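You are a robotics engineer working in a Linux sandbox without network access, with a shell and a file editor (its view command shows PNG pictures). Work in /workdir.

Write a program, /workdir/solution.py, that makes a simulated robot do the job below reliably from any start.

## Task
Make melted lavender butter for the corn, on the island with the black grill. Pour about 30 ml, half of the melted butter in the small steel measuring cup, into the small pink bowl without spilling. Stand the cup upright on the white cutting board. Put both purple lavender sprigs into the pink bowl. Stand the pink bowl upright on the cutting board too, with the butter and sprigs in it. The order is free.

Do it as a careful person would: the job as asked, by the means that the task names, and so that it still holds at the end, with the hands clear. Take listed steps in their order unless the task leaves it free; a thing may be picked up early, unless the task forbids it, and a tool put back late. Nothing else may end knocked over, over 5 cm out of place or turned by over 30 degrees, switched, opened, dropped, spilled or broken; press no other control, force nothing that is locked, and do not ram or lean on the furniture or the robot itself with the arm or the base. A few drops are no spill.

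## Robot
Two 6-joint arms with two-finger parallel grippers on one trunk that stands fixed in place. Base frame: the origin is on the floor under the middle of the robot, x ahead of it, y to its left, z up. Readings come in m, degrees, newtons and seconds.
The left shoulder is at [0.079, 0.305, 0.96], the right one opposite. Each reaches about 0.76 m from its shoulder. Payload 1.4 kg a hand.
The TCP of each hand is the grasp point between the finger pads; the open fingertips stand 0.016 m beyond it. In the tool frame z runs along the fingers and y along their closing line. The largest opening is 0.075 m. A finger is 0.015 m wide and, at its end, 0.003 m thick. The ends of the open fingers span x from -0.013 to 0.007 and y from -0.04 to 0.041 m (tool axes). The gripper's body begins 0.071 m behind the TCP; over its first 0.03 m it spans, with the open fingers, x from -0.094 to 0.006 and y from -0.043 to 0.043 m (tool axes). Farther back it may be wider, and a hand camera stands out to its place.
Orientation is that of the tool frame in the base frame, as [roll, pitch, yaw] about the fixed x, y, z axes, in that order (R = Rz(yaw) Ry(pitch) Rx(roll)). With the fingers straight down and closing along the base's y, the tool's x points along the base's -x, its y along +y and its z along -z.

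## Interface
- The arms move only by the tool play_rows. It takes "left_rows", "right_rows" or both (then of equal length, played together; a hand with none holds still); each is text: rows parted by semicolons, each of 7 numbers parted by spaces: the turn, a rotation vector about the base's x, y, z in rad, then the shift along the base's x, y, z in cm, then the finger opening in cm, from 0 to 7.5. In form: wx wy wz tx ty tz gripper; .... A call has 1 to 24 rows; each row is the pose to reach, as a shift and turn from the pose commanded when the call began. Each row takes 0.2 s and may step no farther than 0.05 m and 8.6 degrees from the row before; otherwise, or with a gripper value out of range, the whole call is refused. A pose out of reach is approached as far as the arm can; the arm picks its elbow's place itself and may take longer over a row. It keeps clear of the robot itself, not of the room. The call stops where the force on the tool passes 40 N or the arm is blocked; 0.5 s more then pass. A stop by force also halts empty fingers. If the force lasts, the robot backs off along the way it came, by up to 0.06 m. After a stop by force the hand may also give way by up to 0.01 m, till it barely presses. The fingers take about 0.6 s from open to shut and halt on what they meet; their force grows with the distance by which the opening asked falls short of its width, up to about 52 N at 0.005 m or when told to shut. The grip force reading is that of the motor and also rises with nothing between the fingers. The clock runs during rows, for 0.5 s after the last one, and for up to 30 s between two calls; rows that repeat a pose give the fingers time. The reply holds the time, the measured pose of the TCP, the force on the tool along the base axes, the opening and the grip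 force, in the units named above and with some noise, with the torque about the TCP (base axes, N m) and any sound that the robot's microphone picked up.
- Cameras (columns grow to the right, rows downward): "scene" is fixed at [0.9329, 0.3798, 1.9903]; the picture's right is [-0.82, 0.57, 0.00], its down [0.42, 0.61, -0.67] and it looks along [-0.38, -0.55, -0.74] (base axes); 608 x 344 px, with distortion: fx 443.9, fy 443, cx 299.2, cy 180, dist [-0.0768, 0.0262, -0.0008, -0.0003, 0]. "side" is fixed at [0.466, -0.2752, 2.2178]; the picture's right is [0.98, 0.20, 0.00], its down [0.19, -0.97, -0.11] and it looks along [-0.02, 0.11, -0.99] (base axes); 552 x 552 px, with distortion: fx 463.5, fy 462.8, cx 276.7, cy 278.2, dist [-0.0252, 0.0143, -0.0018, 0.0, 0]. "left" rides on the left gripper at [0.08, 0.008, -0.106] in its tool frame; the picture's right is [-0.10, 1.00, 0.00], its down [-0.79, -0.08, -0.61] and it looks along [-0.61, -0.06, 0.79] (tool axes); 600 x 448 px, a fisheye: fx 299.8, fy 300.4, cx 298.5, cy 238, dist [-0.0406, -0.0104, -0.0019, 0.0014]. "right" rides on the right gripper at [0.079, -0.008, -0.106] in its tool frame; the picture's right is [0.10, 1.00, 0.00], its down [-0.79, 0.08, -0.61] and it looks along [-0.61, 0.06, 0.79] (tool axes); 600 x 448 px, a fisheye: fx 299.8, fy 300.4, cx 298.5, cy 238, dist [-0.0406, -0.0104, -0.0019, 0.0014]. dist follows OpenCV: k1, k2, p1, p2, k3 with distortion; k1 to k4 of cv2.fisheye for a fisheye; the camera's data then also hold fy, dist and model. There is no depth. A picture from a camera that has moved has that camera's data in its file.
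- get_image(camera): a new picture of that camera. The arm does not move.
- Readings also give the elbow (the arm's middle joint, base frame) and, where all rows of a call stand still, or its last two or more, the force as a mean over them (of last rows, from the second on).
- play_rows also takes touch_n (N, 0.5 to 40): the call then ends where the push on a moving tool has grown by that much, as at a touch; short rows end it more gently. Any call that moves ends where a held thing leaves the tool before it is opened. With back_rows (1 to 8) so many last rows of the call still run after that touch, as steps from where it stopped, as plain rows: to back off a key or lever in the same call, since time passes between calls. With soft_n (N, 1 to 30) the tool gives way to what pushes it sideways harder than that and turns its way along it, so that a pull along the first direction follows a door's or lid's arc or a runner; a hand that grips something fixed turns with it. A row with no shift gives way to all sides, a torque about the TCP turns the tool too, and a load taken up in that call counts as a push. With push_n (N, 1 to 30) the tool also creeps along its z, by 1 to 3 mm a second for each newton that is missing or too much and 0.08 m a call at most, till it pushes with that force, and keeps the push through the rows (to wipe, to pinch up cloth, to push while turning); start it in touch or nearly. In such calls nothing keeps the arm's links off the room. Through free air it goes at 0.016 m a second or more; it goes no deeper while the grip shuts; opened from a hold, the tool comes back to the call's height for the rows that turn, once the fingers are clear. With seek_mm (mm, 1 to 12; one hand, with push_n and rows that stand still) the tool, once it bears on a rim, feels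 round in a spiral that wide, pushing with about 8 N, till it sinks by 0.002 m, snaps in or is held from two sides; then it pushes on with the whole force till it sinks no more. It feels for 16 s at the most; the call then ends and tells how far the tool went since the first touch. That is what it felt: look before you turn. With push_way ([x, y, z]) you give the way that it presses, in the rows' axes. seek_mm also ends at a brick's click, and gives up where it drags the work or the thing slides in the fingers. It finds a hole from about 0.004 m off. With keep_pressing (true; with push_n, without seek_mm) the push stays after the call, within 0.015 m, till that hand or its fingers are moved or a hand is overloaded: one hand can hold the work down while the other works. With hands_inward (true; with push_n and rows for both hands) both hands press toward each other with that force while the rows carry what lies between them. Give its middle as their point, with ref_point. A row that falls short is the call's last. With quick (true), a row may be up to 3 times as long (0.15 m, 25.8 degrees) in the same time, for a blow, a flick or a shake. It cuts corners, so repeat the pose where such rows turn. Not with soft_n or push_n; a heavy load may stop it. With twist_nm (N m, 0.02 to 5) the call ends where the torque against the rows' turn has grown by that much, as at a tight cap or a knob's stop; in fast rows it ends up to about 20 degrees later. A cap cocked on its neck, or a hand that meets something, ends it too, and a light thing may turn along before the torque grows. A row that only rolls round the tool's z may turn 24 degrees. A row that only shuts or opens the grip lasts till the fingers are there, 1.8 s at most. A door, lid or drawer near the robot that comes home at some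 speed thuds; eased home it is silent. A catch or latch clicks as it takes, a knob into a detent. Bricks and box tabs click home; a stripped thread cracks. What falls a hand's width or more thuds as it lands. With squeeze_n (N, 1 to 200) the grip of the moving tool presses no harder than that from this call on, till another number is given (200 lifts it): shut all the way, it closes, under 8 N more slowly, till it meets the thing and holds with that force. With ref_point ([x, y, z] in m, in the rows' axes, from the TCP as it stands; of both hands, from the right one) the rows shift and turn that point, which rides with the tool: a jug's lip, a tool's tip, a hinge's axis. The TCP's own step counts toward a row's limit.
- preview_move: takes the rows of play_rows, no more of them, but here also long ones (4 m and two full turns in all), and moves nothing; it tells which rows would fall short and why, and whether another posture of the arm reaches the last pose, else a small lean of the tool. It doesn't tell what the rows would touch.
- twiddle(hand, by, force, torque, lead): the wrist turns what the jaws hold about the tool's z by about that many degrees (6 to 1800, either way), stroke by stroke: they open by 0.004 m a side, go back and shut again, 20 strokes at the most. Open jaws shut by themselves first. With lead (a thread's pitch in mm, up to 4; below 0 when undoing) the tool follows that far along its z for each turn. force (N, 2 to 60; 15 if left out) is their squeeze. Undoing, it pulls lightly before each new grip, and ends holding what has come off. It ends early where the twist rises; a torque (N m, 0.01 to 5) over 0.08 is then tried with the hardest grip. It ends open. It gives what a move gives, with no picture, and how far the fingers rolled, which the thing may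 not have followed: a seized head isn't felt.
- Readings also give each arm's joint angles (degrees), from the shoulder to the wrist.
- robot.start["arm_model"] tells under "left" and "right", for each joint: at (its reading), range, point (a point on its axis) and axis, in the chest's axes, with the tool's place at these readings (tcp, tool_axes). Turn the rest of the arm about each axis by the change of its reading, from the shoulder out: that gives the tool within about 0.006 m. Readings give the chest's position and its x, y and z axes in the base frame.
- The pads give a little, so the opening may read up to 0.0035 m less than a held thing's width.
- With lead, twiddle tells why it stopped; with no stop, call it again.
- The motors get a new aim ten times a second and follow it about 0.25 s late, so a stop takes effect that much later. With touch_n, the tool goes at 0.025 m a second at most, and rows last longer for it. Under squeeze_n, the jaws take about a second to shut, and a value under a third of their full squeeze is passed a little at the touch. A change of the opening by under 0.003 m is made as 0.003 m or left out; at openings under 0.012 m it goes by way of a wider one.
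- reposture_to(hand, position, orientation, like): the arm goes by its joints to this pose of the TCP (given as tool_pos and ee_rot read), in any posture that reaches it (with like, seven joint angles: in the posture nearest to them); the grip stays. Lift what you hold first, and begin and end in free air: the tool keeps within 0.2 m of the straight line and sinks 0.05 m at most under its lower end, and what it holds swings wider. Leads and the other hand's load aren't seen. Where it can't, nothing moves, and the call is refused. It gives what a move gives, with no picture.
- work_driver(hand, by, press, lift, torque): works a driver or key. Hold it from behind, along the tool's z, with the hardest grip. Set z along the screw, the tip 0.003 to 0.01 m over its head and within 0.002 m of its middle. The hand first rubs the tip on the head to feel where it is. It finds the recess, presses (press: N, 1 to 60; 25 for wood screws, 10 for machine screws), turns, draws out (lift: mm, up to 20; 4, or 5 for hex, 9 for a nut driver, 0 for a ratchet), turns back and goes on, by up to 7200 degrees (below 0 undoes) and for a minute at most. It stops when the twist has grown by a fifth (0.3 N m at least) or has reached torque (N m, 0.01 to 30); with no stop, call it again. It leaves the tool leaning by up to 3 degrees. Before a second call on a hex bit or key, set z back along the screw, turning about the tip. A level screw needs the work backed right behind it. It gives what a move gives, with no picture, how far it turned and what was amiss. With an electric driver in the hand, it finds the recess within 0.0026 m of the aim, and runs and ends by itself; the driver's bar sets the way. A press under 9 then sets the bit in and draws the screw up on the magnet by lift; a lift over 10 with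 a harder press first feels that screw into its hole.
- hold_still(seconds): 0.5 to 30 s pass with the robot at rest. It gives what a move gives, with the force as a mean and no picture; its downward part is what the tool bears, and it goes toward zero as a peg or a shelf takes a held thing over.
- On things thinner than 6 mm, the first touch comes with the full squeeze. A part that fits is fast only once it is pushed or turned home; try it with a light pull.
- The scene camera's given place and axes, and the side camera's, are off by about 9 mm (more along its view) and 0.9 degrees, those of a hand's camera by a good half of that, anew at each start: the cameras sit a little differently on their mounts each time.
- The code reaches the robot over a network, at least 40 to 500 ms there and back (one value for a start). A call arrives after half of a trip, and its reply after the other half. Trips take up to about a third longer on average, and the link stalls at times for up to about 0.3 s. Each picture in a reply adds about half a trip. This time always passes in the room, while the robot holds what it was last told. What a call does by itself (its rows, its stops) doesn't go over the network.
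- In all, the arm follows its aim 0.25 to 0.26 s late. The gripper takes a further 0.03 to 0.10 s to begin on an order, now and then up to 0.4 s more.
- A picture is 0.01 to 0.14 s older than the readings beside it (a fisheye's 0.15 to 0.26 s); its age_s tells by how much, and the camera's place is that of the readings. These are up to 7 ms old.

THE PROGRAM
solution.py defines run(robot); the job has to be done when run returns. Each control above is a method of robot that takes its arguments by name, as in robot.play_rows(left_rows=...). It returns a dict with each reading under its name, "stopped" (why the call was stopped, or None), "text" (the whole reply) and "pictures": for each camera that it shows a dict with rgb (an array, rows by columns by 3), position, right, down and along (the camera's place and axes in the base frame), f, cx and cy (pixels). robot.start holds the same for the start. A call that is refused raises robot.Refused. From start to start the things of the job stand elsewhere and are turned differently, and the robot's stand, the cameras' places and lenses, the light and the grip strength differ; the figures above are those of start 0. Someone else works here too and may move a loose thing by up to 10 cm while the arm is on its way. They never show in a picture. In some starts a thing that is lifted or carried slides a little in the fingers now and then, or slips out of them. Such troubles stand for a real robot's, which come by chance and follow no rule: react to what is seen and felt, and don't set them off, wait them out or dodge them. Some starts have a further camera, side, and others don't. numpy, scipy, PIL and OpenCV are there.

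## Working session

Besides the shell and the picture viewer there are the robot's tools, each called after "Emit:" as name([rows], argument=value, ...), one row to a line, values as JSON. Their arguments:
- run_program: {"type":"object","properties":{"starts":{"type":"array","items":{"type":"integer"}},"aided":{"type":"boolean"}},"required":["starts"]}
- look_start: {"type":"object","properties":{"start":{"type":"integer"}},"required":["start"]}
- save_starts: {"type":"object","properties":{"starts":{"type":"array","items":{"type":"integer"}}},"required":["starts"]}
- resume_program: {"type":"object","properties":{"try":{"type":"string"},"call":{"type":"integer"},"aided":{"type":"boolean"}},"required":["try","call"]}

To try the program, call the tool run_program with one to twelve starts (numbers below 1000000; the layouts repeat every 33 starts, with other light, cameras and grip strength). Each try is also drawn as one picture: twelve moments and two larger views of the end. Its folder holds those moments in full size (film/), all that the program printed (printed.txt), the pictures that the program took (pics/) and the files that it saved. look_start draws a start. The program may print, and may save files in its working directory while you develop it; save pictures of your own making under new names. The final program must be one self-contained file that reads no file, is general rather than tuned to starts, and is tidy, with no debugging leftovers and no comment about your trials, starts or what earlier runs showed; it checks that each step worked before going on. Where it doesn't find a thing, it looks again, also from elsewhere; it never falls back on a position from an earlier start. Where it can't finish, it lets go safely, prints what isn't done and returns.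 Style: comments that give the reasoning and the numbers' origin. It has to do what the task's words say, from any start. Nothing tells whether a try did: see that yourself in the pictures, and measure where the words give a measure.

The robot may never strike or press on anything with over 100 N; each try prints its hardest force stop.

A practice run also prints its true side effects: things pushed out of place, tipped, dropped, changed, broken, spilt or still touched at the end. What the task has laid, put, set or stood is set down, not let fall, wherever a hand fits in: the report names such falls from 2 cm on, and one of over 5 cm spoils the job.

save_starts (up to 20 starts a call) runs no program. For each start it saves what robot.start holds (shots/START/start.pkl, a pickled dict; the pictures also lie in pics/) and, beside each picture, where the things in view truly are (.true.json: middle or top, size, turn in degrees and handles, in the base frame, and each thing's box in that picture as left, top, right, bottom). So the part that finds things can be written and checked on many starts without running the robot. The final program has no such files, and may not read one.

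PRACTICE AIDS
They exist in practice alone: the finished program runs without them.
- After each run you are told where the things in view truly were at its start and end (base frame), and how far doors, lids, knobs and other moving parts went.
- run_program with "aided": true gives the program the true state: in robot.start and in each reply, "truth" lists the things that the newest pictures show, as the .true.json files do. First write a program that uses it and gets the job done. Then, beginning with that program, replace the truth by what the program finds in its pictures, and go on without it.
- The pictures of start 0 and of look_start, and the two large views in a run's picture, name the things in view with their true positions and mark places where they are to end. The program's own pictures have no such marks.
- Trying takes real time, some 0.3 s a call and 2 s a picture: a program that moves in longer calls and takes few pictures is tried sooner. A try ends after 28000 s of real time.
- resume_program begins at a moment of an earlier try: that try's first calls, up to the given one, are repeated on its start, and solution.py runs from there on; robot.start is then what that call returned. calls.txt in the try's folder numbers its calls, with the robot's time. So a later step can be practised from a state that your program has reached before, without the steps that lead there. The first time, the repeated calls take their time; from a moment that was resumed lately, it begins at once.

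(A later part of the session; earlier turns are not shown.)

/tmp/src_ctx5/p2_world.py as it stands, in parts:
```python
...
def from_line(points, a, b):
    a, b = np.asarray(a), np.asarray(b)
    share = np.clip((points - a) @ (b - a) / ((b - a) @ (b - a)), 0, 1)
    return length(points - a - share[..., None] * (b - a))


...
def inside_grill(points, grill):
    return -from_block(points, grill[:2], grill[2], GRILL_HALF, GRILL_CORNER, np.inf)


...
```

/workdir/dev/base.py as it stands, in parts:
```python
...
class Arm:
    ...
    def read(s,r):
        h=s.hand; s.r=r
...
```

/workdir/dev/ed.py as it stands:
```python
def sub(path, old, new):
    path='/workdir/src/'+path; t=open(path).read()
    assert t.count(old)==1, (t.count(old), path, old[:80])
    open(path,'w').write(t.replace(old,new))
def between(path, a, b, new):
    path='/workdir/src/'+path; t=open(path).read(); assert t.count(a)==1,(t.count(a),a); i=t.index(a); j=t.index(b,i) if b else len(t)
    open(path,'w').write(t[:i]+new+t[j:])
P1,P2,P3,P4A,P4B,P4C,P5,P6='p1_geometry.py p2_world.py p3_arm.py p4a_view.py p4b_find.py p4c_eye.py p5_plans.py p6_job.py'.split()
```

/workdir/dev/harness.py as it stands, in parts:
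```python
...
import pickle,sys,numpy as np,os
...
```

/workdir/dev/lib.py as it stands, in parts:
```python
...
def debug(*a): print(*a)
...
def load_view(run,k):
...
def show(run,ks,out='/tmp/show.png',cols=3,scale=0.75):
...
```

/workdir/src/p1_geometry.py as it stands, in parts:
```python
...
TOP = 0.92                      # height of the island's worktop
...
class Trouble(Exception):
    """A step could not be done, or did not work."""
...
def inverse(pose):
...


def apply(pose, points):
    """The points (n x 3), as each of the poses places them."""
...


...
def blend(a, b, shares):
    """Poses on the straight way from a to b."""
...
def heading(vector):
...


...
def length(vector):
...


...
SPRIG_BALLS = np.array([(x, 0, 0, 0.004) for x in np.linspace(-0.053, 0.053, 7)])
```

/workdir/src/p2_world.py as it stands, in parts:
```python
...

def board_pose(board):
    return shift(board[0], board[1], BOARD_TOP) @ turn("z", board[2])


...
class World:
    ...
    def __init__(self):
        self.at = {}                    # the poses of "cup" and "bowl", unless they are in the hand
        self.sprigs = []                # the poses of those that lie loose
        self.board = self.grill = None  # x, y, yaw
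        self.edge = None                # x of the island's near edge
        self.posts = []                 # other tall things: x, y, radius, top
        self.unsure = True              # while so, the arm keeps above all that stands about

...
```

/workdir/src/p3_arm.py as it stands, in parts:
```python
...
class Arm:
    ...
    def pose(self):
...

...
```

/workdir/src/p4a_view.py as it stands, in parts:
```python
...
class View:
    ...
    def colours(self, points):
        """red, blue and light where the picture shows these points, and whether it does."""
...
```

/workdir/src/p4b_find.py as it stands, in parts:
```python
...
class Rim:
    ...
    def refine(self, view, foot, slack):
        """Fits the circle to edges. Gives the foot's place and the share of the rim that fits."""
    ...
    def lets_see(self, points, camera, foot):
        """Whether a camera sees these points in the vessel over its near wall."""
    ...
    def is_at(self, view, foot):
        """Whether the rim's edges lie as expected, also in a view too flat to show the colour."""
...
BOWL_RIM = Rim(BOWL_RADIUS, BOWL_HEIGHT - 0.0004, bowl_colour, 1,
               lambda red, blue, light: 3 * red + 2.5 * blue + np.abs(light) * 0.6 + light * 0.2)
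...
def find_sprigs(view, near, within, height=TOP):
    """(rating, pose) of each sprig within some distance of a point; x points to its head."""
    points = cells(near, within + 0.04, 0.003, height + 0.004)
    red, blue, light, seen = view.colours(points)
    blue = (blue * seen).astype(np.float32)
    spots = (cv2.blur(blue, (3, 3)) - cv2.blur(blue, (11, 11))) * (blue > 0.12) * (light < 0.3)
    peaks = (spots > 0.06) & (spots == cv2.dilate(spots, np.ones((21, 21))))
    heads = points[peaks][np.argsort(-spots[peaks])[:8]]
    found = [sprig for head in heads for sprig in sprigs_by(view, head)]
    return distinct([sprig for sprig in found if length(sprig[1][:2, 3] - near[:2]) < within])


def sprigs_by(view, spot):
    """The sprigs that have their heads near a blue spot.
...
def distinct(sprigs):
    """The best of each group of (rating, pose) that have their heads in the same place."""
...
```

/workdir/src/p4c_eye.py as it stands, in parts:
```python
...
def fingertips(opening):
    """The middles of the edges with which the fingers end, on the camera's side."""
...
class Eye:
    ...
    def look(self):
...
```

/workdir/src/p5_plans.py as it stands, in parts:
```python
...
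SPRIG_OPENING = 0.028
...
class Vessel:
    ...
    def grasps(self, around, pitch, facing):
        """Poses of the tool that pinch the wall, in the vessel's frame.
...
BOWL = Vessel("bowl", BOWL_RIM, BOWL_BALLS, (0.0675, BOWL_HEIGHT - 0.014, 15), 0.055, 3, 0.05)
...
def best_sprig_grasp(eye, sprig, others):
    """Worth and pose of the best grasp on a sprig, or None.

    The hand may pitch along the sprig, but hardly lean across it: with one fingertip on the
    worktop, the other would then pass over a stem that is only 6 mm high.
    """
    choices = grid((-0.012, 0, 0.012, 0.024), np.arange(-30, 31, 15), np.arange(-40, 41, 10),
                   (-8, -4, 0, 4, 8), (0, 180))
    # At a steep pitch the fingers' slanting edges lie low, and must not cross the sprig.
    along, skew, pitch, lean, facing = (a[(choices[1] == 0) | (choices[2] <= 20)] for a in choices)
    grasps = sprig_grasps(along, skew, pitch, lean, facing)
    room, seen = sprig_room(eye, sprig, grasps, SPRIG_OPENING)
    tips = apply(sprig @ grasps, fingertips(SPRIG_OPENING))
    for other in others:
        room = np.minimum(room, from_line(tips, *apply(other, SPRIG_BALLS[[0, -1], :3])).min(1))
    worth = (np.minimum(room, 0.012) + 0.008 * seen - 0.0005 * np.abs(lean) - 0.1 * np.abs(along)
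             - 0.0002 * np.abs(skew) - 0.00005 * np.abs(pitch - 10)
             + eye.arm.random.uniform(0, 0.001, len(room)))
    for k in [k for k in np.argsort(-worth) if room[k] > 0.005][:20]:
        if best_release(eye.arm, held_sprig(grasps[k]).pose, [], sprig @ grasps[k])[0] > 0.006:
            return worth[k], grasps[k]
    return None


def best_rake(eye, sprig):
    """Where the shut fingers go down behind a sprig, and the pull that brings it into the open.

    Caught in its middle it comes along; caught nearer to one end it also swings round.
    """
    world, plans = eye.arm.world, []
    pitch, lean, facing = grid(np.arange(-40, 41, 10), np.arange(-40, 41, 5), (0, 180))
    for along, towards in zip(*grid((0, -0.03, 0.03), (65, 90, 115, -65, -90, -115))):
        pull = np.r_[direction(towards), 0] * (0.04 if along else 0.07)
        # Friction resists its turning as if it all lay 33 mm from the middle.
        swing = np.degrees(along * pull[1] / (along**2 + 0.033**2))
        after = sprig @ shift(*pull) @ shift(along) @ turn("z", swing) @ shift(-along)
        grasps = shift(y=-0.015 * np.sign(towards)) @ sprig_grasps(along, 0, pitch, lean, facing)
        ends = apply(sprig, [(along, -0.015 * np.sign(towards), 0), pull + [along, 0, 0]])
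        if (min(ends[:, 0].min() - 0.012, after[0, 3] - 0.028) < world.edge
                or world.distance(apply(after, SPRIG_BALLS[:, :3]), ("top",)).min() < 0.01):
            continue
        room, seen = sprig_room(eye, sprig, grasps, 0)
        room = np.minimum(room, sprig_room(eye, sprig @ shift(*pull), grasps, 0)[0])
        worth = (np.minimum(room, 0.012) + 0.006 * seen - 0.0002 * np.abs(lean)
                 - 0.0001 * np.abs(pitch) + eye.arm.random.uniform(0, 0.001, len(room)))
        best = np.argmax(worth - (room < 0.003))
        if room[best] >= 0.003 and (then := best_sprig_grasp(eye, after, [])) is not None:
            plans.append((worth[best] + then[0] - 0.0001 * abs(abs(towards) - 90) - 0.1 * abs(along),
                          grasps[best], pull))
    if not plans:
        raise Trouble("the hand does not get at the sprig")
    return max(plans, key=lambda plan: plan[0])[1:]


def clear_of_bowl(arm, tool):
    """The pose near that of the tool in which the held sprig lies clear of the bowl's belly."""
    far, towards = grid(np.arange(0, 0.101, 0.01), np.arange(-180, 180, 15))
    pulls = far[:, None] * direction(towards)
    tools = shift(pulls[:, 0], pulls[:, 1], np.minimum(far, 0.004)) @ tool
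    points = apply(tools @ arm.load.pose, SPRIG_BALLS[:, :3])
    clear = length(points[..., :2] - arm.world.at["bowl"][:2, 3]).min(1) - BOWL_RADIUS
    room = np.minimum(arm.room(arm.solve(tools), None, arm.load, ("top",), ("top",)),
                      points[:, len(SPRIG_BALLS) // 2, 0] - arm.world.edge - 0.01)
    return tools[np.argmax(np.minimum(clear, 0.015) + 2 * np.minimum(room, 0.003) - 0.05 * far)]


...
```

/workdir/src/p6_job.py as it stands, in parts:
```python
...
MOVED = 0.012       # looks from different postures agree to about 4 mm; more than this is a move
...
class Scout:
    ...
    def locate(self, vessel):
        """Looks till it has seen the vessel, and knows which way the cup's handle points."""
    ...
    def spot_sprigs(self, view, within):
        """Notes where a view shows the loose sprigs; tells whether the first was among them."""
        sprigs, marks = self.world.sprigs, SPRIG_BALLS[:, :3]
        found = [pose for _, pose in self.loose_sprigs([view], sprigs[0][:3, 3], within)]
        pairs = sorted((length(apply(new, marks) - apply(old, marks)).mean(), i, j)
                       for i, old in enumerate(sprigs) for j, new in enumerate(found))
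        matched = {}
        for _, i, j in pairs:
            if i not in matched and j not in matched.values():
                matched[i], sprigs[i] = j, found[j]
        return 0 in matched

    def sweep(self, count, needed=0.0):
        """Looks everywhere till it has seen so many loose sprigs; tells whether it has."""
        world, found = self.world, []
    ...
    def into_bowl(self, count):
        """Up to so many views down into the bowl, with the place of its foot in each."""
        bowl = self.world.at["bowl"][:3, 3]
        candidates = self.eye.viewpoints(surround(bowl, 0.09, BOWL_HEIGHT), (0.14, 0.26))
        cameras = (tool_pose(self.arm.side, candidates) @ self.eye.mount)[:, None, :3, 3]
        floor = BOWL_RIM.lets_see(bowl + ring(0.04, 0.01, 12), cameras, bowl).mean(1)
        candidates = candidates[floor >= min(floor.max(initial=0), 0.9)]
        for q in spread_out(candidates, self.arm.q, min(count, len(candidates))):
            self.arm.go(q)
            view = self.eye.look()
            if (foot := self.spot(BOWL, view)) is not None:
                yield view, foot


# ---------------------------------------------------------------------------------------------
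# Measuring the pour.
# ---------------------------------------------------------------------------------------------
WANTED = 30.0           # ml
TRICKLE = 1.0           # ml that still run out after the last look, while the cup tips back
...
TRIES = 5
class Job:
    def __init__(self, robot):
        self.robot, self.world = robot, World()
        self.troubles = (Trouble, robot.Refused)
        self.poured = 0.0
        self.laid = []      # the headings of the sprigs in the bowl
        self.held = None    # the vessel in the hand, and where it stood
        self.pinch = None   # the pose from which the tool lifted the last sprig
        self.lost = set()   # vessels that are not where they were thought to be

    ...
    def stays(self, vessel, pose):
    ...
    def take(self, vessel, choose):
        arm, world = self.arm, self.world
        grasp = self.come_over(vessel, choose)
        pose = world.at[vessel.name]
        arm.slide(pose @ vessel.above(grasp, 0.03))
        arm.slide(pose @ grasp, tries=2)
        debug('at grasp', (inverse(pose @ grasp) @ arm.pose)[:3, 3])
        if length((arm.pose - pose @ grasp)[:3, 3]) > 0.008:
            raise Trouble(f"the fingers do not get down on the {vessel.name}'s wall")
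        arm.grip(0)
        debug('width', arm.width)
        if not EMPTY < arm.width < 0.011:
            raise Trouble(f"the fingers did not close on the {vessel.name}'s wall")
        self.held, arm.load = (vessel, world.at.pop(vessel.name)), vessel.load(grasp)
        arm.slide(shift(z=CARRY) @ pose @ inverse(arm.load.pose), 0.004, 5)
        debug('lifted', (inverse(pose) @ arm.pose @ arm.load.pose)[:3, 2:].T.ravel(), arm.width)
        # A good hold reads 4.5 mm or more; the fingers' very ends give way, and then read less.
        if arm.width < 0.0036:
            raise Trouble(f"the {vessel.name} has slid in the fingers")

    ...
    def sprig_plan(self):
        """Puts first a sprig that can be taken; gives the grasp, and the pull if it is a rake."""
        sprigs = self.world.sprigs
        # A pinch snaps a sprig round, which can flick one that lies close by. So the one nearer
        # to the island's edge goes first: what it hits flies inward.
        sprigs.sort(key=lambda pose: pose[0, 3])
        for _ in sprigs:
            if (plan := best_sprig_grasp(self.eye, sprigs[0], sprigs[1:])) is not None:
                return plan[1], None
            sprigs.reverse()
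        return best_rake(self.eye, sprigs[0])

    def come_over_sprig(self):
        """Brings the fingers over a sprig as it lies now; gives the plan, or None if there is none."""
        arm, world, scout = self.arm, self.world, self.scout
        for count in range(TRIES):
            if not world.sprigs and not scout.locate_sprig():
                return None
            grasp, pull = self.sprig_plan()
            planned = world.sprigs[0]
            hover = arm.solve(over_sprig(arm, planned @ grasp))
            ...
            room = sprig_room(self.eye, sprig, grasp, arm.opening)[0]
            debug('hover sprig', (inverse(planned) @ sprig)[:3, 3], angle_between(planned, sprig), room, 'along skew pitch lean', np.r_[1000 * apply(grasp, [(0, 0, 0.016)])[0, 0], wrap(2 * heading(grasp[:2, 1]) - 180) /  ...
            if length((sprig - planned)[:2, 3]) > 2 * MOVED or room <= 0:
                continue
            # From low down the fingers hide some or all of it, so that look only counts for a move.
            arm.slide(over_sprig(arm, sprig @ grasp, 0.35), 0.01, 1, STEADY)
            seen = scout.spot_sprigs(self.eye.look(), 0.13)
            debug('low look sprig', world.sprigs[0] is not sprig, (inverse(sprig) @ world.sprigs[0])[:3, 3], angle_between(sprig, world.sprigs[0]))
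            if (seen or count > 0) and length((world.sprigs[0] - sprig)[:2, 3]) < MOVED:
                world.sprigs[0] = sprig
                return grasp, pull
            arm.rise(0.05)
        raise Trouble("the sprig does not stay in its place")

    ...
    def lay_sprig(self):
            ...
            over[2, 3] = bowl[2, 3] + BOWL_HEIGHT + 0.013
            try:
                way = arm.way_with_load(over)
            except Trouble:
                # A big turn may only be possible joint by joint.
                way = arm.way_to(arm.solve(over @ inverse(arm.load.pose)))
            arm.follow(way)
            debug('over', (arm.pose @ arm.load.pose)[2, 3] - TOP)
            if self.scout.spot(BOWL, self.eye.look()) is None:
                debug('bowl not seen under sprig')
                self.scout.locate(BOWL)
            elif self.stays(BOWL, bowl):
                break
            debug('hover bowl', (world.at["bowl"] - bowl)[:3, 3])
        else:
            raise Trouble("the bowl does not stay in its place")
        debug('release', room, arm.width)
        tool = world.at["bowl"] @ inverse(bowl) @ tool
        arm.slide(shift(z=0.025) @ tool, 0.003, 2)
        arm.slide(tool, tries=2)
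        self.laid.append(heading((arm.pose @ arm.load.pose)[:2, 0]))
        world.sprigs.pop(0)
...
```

View /tmp/show.png

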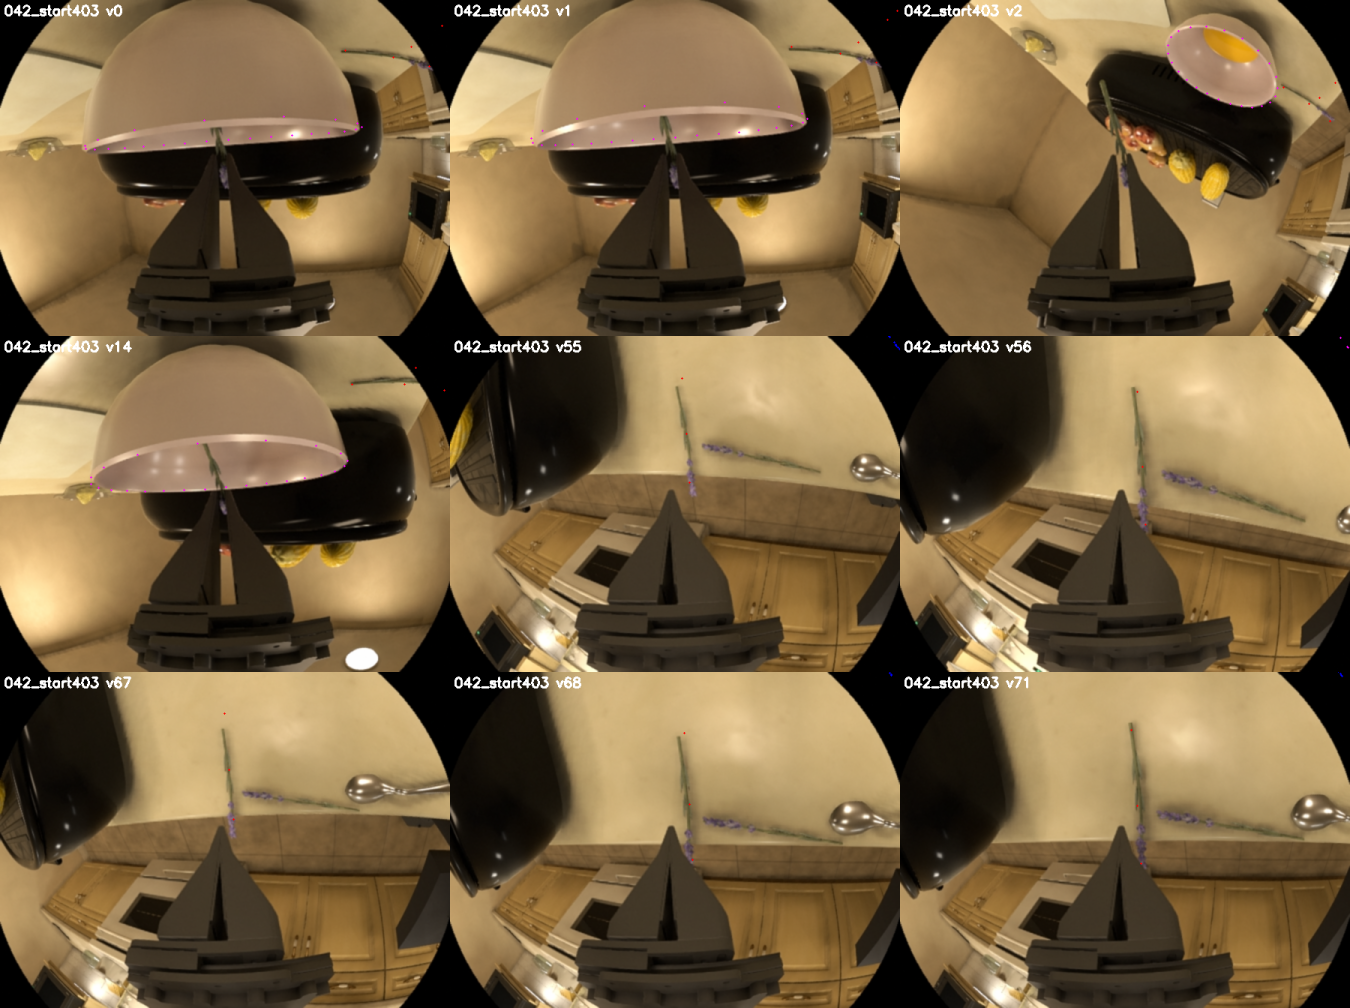

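```bash
cd /workdir/dev; python3 -c "
from lib import *
show('042_start403',[24,25,45,46,47,54])
for k in (24,25,26,45,46,47,48,49,50,51,52,53,54):
    v=load_view('042_start403',k)
    print(k,[(round(r,2),p[:2,3].round(3),round(heading(p[:2,0]))) for r,p in find_sprigs(v,np.array([0.32,0.74,TOP]),0.2)],[(s[:3,3].round(3),round(heading(s[:2,0]))) for s in v.sprigs])
" 2>&1 | sed 's/np.float[0-9]*//g; s/array//g'
```

```text
24 [((0.69), ([0.342, 0.813]), 176)] [(([0.333, 0.737, 0.928]), 84), (([0.346, 0.816, 0.924]), 176)]
25 [((0.61), ([0.344, 0.811]), 176)] [(([0.333, 0.737, 0.928]), 84), (([0.342, 0.813, 0.924]), 176)]
26 [] [(([0.333, 0.737, 0.928]), 84), (([0.345, 0.811, 0.924]), 176)]
45 [((0.75), ([0.342, 0.811]), 176)] [(([0.332, 0.738, 0.928]), 80), (([0.345, 0.808, 0.924]), 176)]
46 [((0.65), ([0.345, 0.811]), 176)] [(([0.332, 0.738, 0.928]), 80), (([0.343, 0.811, 0.924]), 176)]
47 [((0.55), ([0.344, 0.81 ]), 176)] [(([0.332, 0.738, 0.928]), 80), (([0.346, 0.811, 0.924]), 176)]
48 [] [(([0.332, 0.738, 0.928]), 80), (([0.343, 0.809, 0.924]), 176)]
49 [] [(([0.332, 0.738, 0.928]), 80), (([0.343, 0.809, 0.924]), 176)]
50 [((0.45), ([0.341, 0.81 ]), 180)] [(([0.332, 0.738, 0.928]), 80), (([0.343, 0.809, 0.924]), 176)]
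51 [] [(([0.332, 0.738, 0.928]), 80), (([0.341, 0.81 , 0.924]), 180)]
52 [] [(([0.332, 0.738, 0.928]), 80), (([0.341, 0.81 , 0.924]), 180)]
53 [((0.39), ([0.345, 0.813]), 176)] [(([0.332, 0.738, 0.928]), 80), (([0.341, 0.81 , 0.924]), 180)]
54 [((0.44), ([0.344, 0.806]), 176)] [(([0.332, 0.738, 0.928]), 80), (([0.341, 0.81 , 0.924]), 180)]
```

View /tmp/show.png

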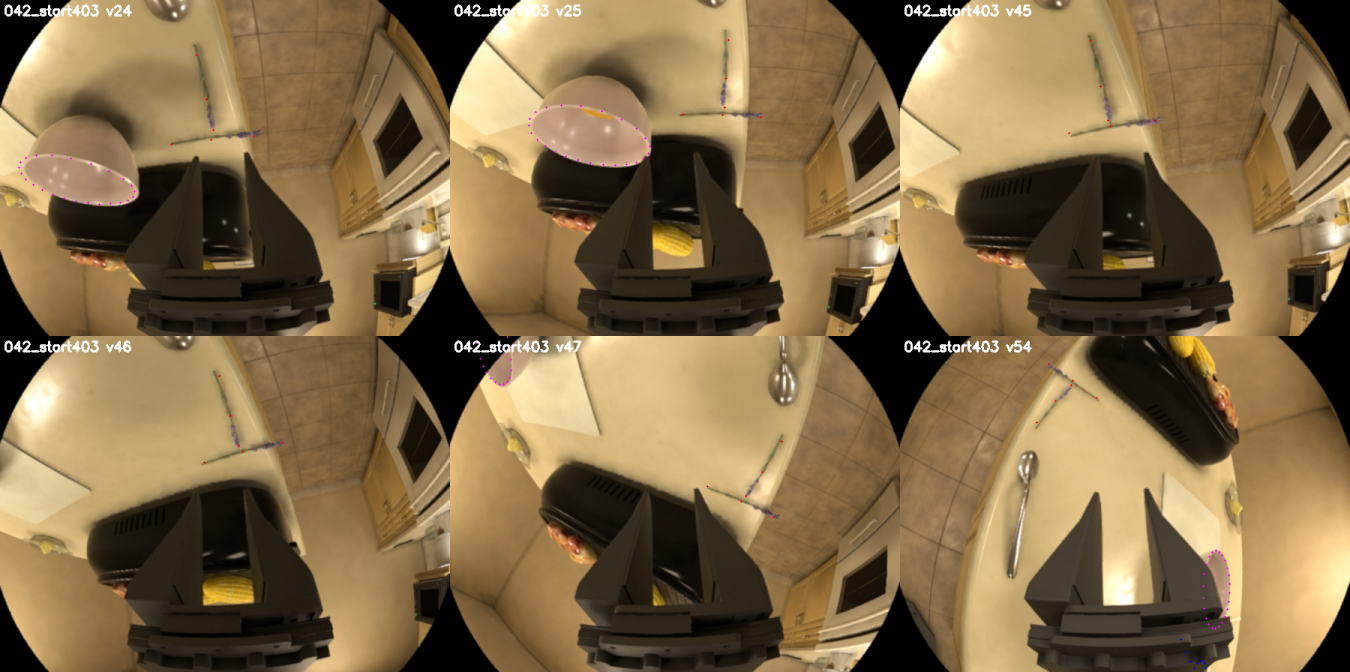

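```bash
cd /workdir/dev; cat ../src/p4a_view.py | sed -n 1,158p | grep -n "def balance" -A22; grep -n "def expose" -A12 ../src/p4a_view.py; python3 - <<'E' 2>&1 | sed 's/np.float[0-9]*//g; s/array//g'
from lib import *
for run,k in (('042_start403',45),('042_start403',24),('042_start403',12),('040_start403',26)):
    v=load_view(run,k); s=[s for s in v.sprigs if abs(heading(s[:2,0])-82)<10][0]
    print(run,k,'white',v.white)
    for name,x0,x1 in (('head',0.016,0.056),('leaves',-0.03,0.01)):
        for dy in (-0.009,-0.003,0,0.003,0.009):
            P=apply(s,np.c_[np.linspace(x0,x1,20),np.full(20,dy),np.full(20,TOP+0.004-s[2,3])])
            print('  ',name,dy,[round(float(a.mean()),3) for a in v.colours(P)])
    print([(round(r,2),p[:2,3].round(3),round(heading(p[:2,0]))) for r,p in distinct(sprigs_by(v,np.r_[apply(s,[(0.036,0,0)])[0,:2],TOP+0.004]))])
E
```

```text
113:def balance(views, points):
114-    """Finds the worktop's colour in views of one camera, from points that are mostly on it."""
115-    rgb = np.concatenate([view.bright_colours(points) for view in views] + [[(170, 170, 170)]])
116-    tints = tint(rgb)
117-    # Board, bowl and towel are all bluer than the worktop, so it is the yellowest large cluster.
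118-    crowd = (np.abs(tints[::len(tints) // 300 + 1, None] - tints) < 0.02).all(-1).sum(1)
119-    common = tints[::len(tints) // 300 + 1][crowd >= 0.5 * crowd.max()]
120-    middle = common[np.argmin(common[:, 1])]
121-    for _ in range(4):
122-        bare = (np.abs(tints - middle) < 0.035).all(1)
123-        middle = np.median(tints[bare], 0)
124-    white = np.exp(np.insert(middle, 1, 0)) * np.median(rgb[bare, 1])
125-    for view in views:
126-        view.expose(white, points)
127-    return white
128-
129-
130-def cells(centre, half, step, height):
131-    """A level grid of points round a centre."""
132-    x, y = np.meshgrid(*[c + step * np.arange(-round(h / step), round(h / step) + 1)
133-                         for c, h in zip(centre[:2], np.broadcast_to(half, 2))], indexing="ij")
134-    return np.dstack([x, y, np.full(x.shape, height)])
135-
74:    def expose(self, white, points):
75-        """Takes the worktop's tint from white, and its brightness from where it shows."""
76-        rgb = self.bright_colours(points)
77-        bare = (np.abs(tint(rgb) - tint(white)) < 0.04).all(1)
78-        self.white = white * (np.median(rgb[bare, 1]) / white[1] if bare.sum() > 40 else 1)
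79-
80-    def edges(self, points, outward, reach, strength):
81-        """Looks for an edge across each point, up to reach pixels to either side.
82-
83-        strength rates the steps (inner side less outer) in red, blue and light. Gives the
84-        edges' pixels, the direction across them, and how strong they are: 0 where not seen.
85-        """
86-        pixels = self.pixels(points)
042_start403 45 white [216.4623 185.5389 127.5216]
   head -0.009 [0.001, -0.014, -0.036, 1.0]
   head -0.003 [0.0, 0.024, -0.133, 1.0]
   head 0 [0.019, 0.297, -0.465, 1.0]
   head 0.003 [0.012, 0.209, -0.488, 1.0]
   head 0.009 [0.006, -0.003, -0.193, 1.0]
   leaves -0.009 [0.006, -0.038, -0.135, 1.0]
   leaves -0.003 [0.008, -0.038, -0.213, 1.0]
   leaves 0 [-0.04, -0.057, -0.458, 1.0]
   leaves 0.003 [-0.022, -0.038, -0.472, 1.0]
   leaves 0.009 [0.006, -0.032, -0.176, 1.0]
[((0.72), ([0.331, 0.739]), 80)]
042_start403 24 white [179.6463 153.104  104.1801]
   head -0.009 [-0.0, -0.016, 0.012, 1.0]
   head -0.003 [0.007, 0.116, -0.178, 1.0]
   head 0 [0.015, 0.362, -0.43, 1.0]
   head 0.003 [-0.003, 0.126, -0.143, 1.0]
   head 0.009 [-0.008, 0.016, 0.055, 1.0]
   leaves -0.009 [0.023, -0.03, -0.151, 1.0]
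   leaves -0.003 [0.018, -0.029, -0.23, 1.0]
   leaves 0 [-0.042, -0.055, -0.416, 1.0]
   leaves 0.003 [-0.015, -0.018, -0.33, 1.0]
   leaves 0.009 [0.003, -0.013, -0.044, 1.0]
[((0.76), ([0.332, 0.731]), 84)]
042_start403 12 white [189.2027 161.7265 110.2861]
   head -0.009 [0.0, -0.005, -0.027, 1.0]
   head -0.003 [0.005, 0.344, -0.392, 1.0]
   head 0 [0.005, 0.155, -0.243, 1.0]
   head 0.003 [-0.0, 0.006, -0.059, 1.0]
   head 0.009 [-0.006, 0.012, 0.108, 1.0]
   leaves -0.009 [0.001, -0.024, 0.002, 1.0]
   leaves -0.003 [-0.065, -0.058, -0.265, 1.0]
   leaves 0 [-0.044, -0.017, -0.262, 1.0]
   leaves 0.003 [0.002, -0.011, -0.08, 1.0]
   leaves 0.009 [-0.005, 0.002, 0.11, 1.0]
[((0.91), ([0.333, 0.731]), 84)]
040_start403 26 white [194.3031 166.7378 115.8407]
   head -0.009 [0.004, -0.022, 0.019, 1.0]
   head -0.003 [0.004, -0.033, -0.028, 1.0]
   head 0 [0.004, -0.032, -0.078, 1.0]
   head 0.003 [0.013, 0.122, -0.232, 1.0]
   head 0.009 [0.005, 0.152, -0.288, 1.0]
   leaves -0.009 [0.009, -0.044, -0.093, 1.0]
   leaves -0.003 [0.008, -0.044, -0.078, 1.0]
   leaves 0 [0.008, -0.047, -0.096, 1.0]
   leaves 0.003 [-0.004, -0.039, -0.167, 1.0]
   leaves 0.009 [-0.034, -0.043, -0.333, 1.0]
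[((0.83), ([0.331, 0.727]), 84)]
```

```bash
cd /workdir; cp src/p4b_find.py /tmp/p4b_old.py; python3 - <<'E'
import sys; sys.path.insert(0,'/workdir/dev')
from ed import *
import re
sub(P4B,'''    peaks = (spots > 0.06) & (spots == cv2.dilate(spots, np.ones((21, 21))))
    heads = points[peaks][np.argsort(-spots[peaks])[:8]]
    found = [sprig for head in heads for sprig in sprigs_by(view, head)]
''','''    peaks = (spots > 0.06) & (spots == cv2.dilate(spots, np.ones((7, 7))))
    heads = []
    for spot in points[peaks][np.argsort(-spots[peaks])]:
        if all(length(spot - other) > 0.03 for other in heads):
            heads.append(spot)
    found = [sprig for head in heads[:10] for sprig in sprigs_by(view, head)]
''')
# the sprigs in the bowl belong to the world
p='/workdir/src/'+P6; t=open(p).read()
t=t.replace("        self.laid = []      # the headings of the sprigs in the bowl\n","")
t=t.replace("self.laid","self.world.laid")
open(p,'w').write(t)
sub(P2,'''        self.sprigs = []                # the poses of those that lie loose
''','''        self.sprigs = []                # the poses of those that lie loose
        self.laid = []                  # the headings of those in the bowl
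''')
sub(P6,'''                matched[i], sprigs[i] = j, found[j]
        return 0 in matched
''','''                matched[i], sprigs[i] = j, found[j]
        if len(sprigs) + len(self.world.laid) < 2:
            sprigs += [new for j, new in enumerate(found) if j not in matched.values()][:1]
        return 0 in matched
''')
between(P6,'''        for _ in sprigs:
            if (plan := best_sprig_grasp''','    def come_over_sprig','''        for best in (best_sprig_grasp, best_rake):
            for _ in sprigs:
                if (plan := best(self.eye, sprigs[0], sprigs[1:])) is not None:
                    return plan[1:]
                sprigs.reverse()
        raise Trouble("the hand does not get at the sprig")

''')
sub(P5,'''    """Worth and pose of the best grasp on a sprig, or None.
''','''    """Worth and pose of the best grasp on a sprig, with no pull; or None.
''')
sub(P5,'''            return worth[k], grasps[k]
    return None
''','''            return worth[k], grasps[k], None
    return None
''')
sub(P5,'''    tips = apply(sprig @ grasps, fingertips(SPRIG_OPENING))
    for other in others:
        room = np.minimum(room, from_line(tips, *apply(other, SPRIG_BALLS[[0, -1], :3])).min(1))
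''','''    tips = apply(sprig @ grasps, fingertips(SPRIG_OPENING))
    room = np.minimum(room, from_sprigs(tips, others).min(1))
''')
sub(P2,'''def board_pose(board):''','''def from_sprigs(points, sprigs):
    lines = [from_line(points, *apply(sprig, SPRIG_BALLS[[0, -1], :3])) for sprig in sprigs]
    return np.min([np.ones(points.shape[:-1]), *lines], 0)


def board_pose(board):''')
sub(P5,'''def best_rake(eye, sprig):
    """Where the shut fingers go down behind a sprig, and the pull that brings it into the open.

''','''def best_rake(eye, sprig, others):
    """Worth, pose and pull with which the shut fingers bring a sprig into the open; or None.

''')
between(P5,'''            plans.append((worth[best] + then[0]''','''def clear_of_bowl''','''            # It should not shove the other sprig, which may lie close to the edge.
            swept = apply(blend(sprig, after, np.linspace(0, 1, 8)), SPRIG_BALLS[:, :3])
            plans.append((worth[best] + then[0] + min(from_sprigs(swept, others).min(), 0.012)
                          - 0.0001 * abs(abs(towards) - 90) - 0.1 * abs(along), grasps[best], pull))
    return max(plans, key=lambda plan: plan[0], default=None)


''')
sub(P6,'''            if (seen or count > 0) and length((world.sprigs[0] - sprig)[:2, 3]) < MOVED:
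''','''            # Along the sprig, a look tells its place only half as well as across it.
            moved = length((inverse(sprig) @ world.sprigs[0])[:2, 3] * [0.5, 1]) > MOVED
            if (seen or count > 0) and not moved:
''')
sub(P6,'''        arm, world = self.arm, self.world
        for _ in range(TRIES):
            bowl = world.at["bowl"]
            room, tool = best_release''','''        arm, world, trust = self.arm, self.world, False
        for _ in range(TRIES):
            bowl = world.at["bowl"]
            room, tool = best_release''')
sub(P6,'''            if self.scout.spot(BOWL, self.eye.look()) is None:
                debug('bowl not seen under sprig')
                self.scout.locate(BOWL)
            elif self.stays(BOWL, bowl):
                break
''','''            view = self.eye.look()
            if self.scout.spot(BOWL, view) is None and not (trust or BOWL_RIM.is_at(view, bowl[:3, 3])):
                debug('bowl not seen under sprig')
                # The camera may be level with the rim: then a look from elsewhere has to do.
                self.scout.locate(BOWL)
                trust = True
            elif self.stays(BOWL, bowl):
                break
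''')
E
grep -n "laid" src/p6_job.py; sed -i 's/job.laid/w.laid/' dev/harness.py; python3 dev/build.py; head -12 dev/lib.py; cd dev; cat > t_seeds.py <<'E'
import lib,glob,sys,warnings
from lib import *
warnings.simplefilter('ignore')
old={}; old.update(vars(lib)); exec(open('/tmp/p4b_old.py').read(),old)
for k in (1,3,5,14,16,31,33):
    v=load_view('042_start403',k); print(k,'is_at',BOWL_RIM.is_at(v,v.at['bowl'][:3,3]),BOWL_RIM.refine(v,v.at['bowl'][:3,3],0.005)[1])
n=0; T=[0,0]; cnt=Counter()
for d in sorted(glob.glob('/workdir/runs/04[01]_*'))[::2]+['/workdir/runs/042_start403']:
    run=d.split('/')[-1]; N=len(glob.glob(d+'/my_v*.pkl'))
    for k in range(12,N,3):
        v=load_view(run,k)
        if not v.sprigs: continue
        res=[]
        for i,f in enumerate((old['find_sprigs'],find_sprigs)):
            t=time.process_time(); r=f(v,v.sprigs[0][:3,3],0.2); T[i]+=time.process_time()-t
            r=[(a,p) for a,p in r if inside_grill(p[:3,3],v.grill)<0 and not ('bowl' in v.at and BOWL_RIM.lets_see(p[:3,3],v.pose[:3,3],v.at['bowl'][:3,3]))]
            good=[min(length((p-s)[:2,3]) for s in v.sprigs)<0.025 for a,p in r]
            cnt[i,'good']+=sum(good); cnt[i,'other']+=len(good)-sum(good); res.append([(round(float(a),2),g) for (a,p),g in zip(r,good)])
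        n+=1
        if len(res[0])!=len(res[1]): print(run,k,res)
print(n,T,cnt)
E
python3 t_seeds.py | sed 's/np.//g'
```

```text
232:        if len(sprigs) + len(self.world.laid) < 2:
360:                 (self.move_sprig, "put the sprigs into the bowl", len(self.world.laid) > 1),
504:            return sum(0.006 * (np.abs(wrap(2 * (around - yaw))) < 50) for yaw in self.world.laid)
671:            if not self.bowl_shows(len(self.world.laid) + 1):
673:            self.world.laid.append(0)
713:            room, tool = best_release(arm, arm.load.pose, self.world.laid, arm.pose)
741:        self.world.laid.append(heading((arm.pose @ arm.load.pose)[:2, 0]))
759:        """Tells whether the bowl shows all sprigs that were laid into it."""
760:        count = len(self.world.laid)
765:            self.world.laid.pop()
777:            print("Not sure: a sprig that was laid is seen neither in the bowl nor outside it.")
import glob,os,sys,json,pickle,time
ROOT='/workdir'
def debug(*a): print(*a)
for _f in sorted(glob.glob(ROOT+'/src/p*.py')):
    exec(compile(open(_f).read(),_f,'exec'))
np.set_printoptions(precision=4,suppress=True,linewidth=170)
def truth_of(s):
    th={}
    for f in glob.glob(f'{ROOT}/shots/{s}/pics/*.true.json'):
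        for t in json.load(open(f))['things']: th[(t['name'],tuple(t.get('centre',t.get('top'))))]=t
    return list(th.values())
def world_of(truth):
1 is_at True 0.25555555555555554
3 is_at True 0.35555555555555557
5 is_at True 0.26666666666666666
14 is_at True 0.35555555555555557
16 is_at True 0.35555555555555557
31 is_at False 0.2111111111111111
33 is_at False 0.2111111111111111
042_start403 24 [[(0.69, True_)], [(0.76, True_), (0.69, True_)]]
042_start403 45 [[(0.73, True_)], [(0.76, True_), (0.75, True_)]]
042_start403 54 [[(0.44, True_)], [(0.55, True_), (0.44, True_)]]
042_start403 57 [[(1.0, True_)], [(1.0, True_), (0.68, False_)]]
042_start403 60 [[(0.89, True_)], [(0.9, True_), (0.68, False_)]]
042_start403 63 [[], [(0.58, False_)]]
042_start403 69 [[(0.77, False_)], [(0.77, False_), (0.67, True_)]]
042_start403 75 [[(0.97, True_)], [(0.97, True_), (0.72, False_)]]
042_start403 84 [[(0.78, False_)], [(0.8, False_), (0.74, True_)]]
122 [63.99726524100001, 91.27939514100002] Counter({(1, 'good'): int64(54), (0, 'good'): int64(49), (1, 'other'): int64(12), (0, 'other'): int64(8)})
```

```bash
cd /workdir; python3 dev/harness.py 040_start403 28 'job.poured=30; arm.opening=0; arm.load=Load(LOAD,SPRIG_BALLS); job.pinch=w.sprigs[0]@inverse(LOAD)
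job.scout.spot(BOWL,job.eye.look())
job.recover(); job.eye.look()
job.work()'
```

```text
(no output)
```

Emit:
resume_program(try="040_start403", call=133)

```text
start 403: the program ran to its end; ended at 517 s after 156 calls; force stops 0; side effects: none; picture: runs/043_start403/film.png
truly, at the start (base frame, m): measuring cup middle [0.468, 0.447, 0.946], turned 163.0 degrees; small bowl middle [0.472, 0.735, 0.957], turned -87.0 degrees; cutting board top [0.716, 0.498, 0.924], turned 90.0 degrees; lavender sprig middle [0.327, 0.795, 0.924], turned -180.0 degrees; pink bowl top [0.472, 0.735, 0.927], turned -87.0 degrees; lavender sprig middle [0.316, 0.715, 0.924], turned 84.0 degrees; teaspoon middle [0.325, 0.567, 0.928], turned -83.0 degrees; jar cap middle [0.525, 0.291, 1.032], turned 117.0 degrees; lavender jar middle [0.525, 0.291, 0.976], turned 117.0 degrees; dish towel middle [0.449, 0.196, 0.938], its own corners [[0.524, 0.233, 0.934], [0.523, 0.162, 0.927], [0.542, 0.163, 0.939], [0.554, 0.21, 0.926]], 20% lying open
truly, at the end (base frame, m): measuring cup middle [0.636, 0.379, 0.95], turned 140.0 degrees; small bowl middle [0.674, 0.533, 0.961], turned -95.0 degrees; cutting board top [0.716, 0.498, 0.924], turned 90.0 degrees; lavender sprig middle [0.673, 0.542, 0.969], turned -72.0 degrees; pink bowl top [0.674, 0.533, 0.931], turned -95.0 degrees; lavender sprig middle [0.672, 0.534, 0.964], turned 59.0 degrees; jar cap middle [0.525, 0.291, 1.032], turned 117.0 degrees; cutting board middle [0.716, 0.498, 0.922], turned 89.0 degrees; lavender jar middle [0.525, 0.291, 0.976], turned 117.0 degrees; large mug middle [0.626, 0.14, 0.982], turned -54.0 degrees; dish towel middle [0.449, 0.196, 0.938], its own corners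 [[0.524, 0.233, 0.934], [0.523, 0.162, 0.927], [0.542, 0.163, 0.939], [0.554, 0.21, 0.926]], 20% lying open; teaspoon middle [0.325, 0.567, 0.928], turned -83.0 degrees; rubber spatula middle [1.021, 0.45, 0.924], turned -180.0 degrees
truly, parts that move: left island drawer slides from 0 (shut) to 370 (open) mm: 0 at the start, 0 to 0 on the way, 0 at the end
```

```bash
cd /workdir; cut -c1-170 $(ls -d runs/* | tail -1)/log.txt | grep -vE "at grasp|width|stood|lifted|miss" | head -70
```

```text
[284s cpu 2 v2] STEP move_sprig
[287s cpu 3 v3] hover sprig [ 0.0018 -0.0006  0.    ] 0.1064 0.0247 along skew pitch lean [ 6.  0. 30. -0.] None
[291s cpu 4 v4] low look sprig True [0.003  0.0023 0.    ] 0.0
[300s cpu 4 v4] pressed [-0.0006  0.0011  0.0042]
[306s cpu 4 v4] tight 0.0065
[306s cpu 4 v4] draw [0. 0. 0.]
[314s cpu 6 v4] over 0.0932
[315s cpu 6 v5] release 0.0179 0.0065
[328s cpu 7 v6] lines [0.9999 0.434 ]
[328s cpu 7 v6] STEP move_sprig
[333s cpu 8 v7] hover sprig [-0.0095  0.0069  0.    ] 4.0 0.0201 along skew pitch lean [-0.  0. -0. 25.] [-0.0296  0.0634  0.    ]
[337s cpu 9 v8] low look sprig True [-0.0105  0.0015  0.    ] 0.0
[346s cpu 9 v8] pressed [-0.0001 -0.0004  0.0069]
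[349s cpu 9 v8] raked [-0.0272  0.0397  0.0047]
[355s cpu 11 v9] now at [-0.0151  0.0438  0.    ] 16.0
[355s cpu 11 v9] STEP move_sprig
[361s cpu 13 v10] hover sprig [0.0007 0.0018 0.    ] 4.0 0.0218 along skew pitch lean [-0.  0. -0. 20.] [-0.0296  0.0634  0.    ]
[366s cpu 14 v11] low look sprig False [0. 0. 0.] 0.0
[372s cpu 17 v12] hover sprig [-0.0008 -0.0025  0.    ] 4.0 0.0218 along skew pitch lean [30.  0. -0. 20.] [-0.0169  0.0363  0.    ]
[376s cpu 17 v13] low look sprig True [-0.0003  0.0019  0.    ] 0.0
[383s cpu 17 v13] pressed [ 0.0008 -0.0005  0.006 ]
[386s cpu 17 v13] raked [-0.0076  0.008   0.0047]
[392s cpu 19 v14] now at [-0.0086  0.0237  0.    ] 0.0
[392s cpu 19 v14] STEP move_sprig
[403s cpu 20 v15] hover sprig [-0.0054  0.0017  0.    ] 0.0 0.0159 along skew pitch lean [-5.  0. 40. -8.] None
[407s cpu 20 v16] low look sprig True [-0.0069  0.0002  0.    ] 0.0
[416s cpu 20 v16] pressed [-0.0015  0.0012  0.0058]
[422s cpu 20 v16] tight 0.0054
[422s cpu 20 v16] draw [-0.01   0.     0.004]
[432s cpu 22 v16] over 0.095
[433s cpu 22 v17] release 0.018 0.0054
[447s cpu 23 v18] lines [0.9922 0.7808]
[447s cpu 23 v18] STEP move_bowl
[452s cpu 24 v19] not seen from hover
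[459s cpu 25 v20] hover bowl [ 0.001  -0.0023  0.0004] 0.0
[461s cpu 25 v21] low look bowl True [0. 0. 0.] 0.0
[461s cpu 25 v21] grasp 165.0 0.012
[472s cpu 25 v21] place bowl 0.022 [0.674  0.5419] 0.09
[491s cpu 26 v22] STEP inspect
[517s cpu 30 v27] lines [0.9813 0.7667]
[517s cpu 30 v27] inspect [0.734  0.5079 0.    ] {'cup': (array([0.6852, 0.3611, 0.9257]), 0.101), 'bowl': (array([0.6932, 0.5452, 0.9236]), 0.109)}
```

```bash
cd /workdir; python3 dev/build.py; cp solution.py /tmp/sol_044.py
```

```text
(no output)
```

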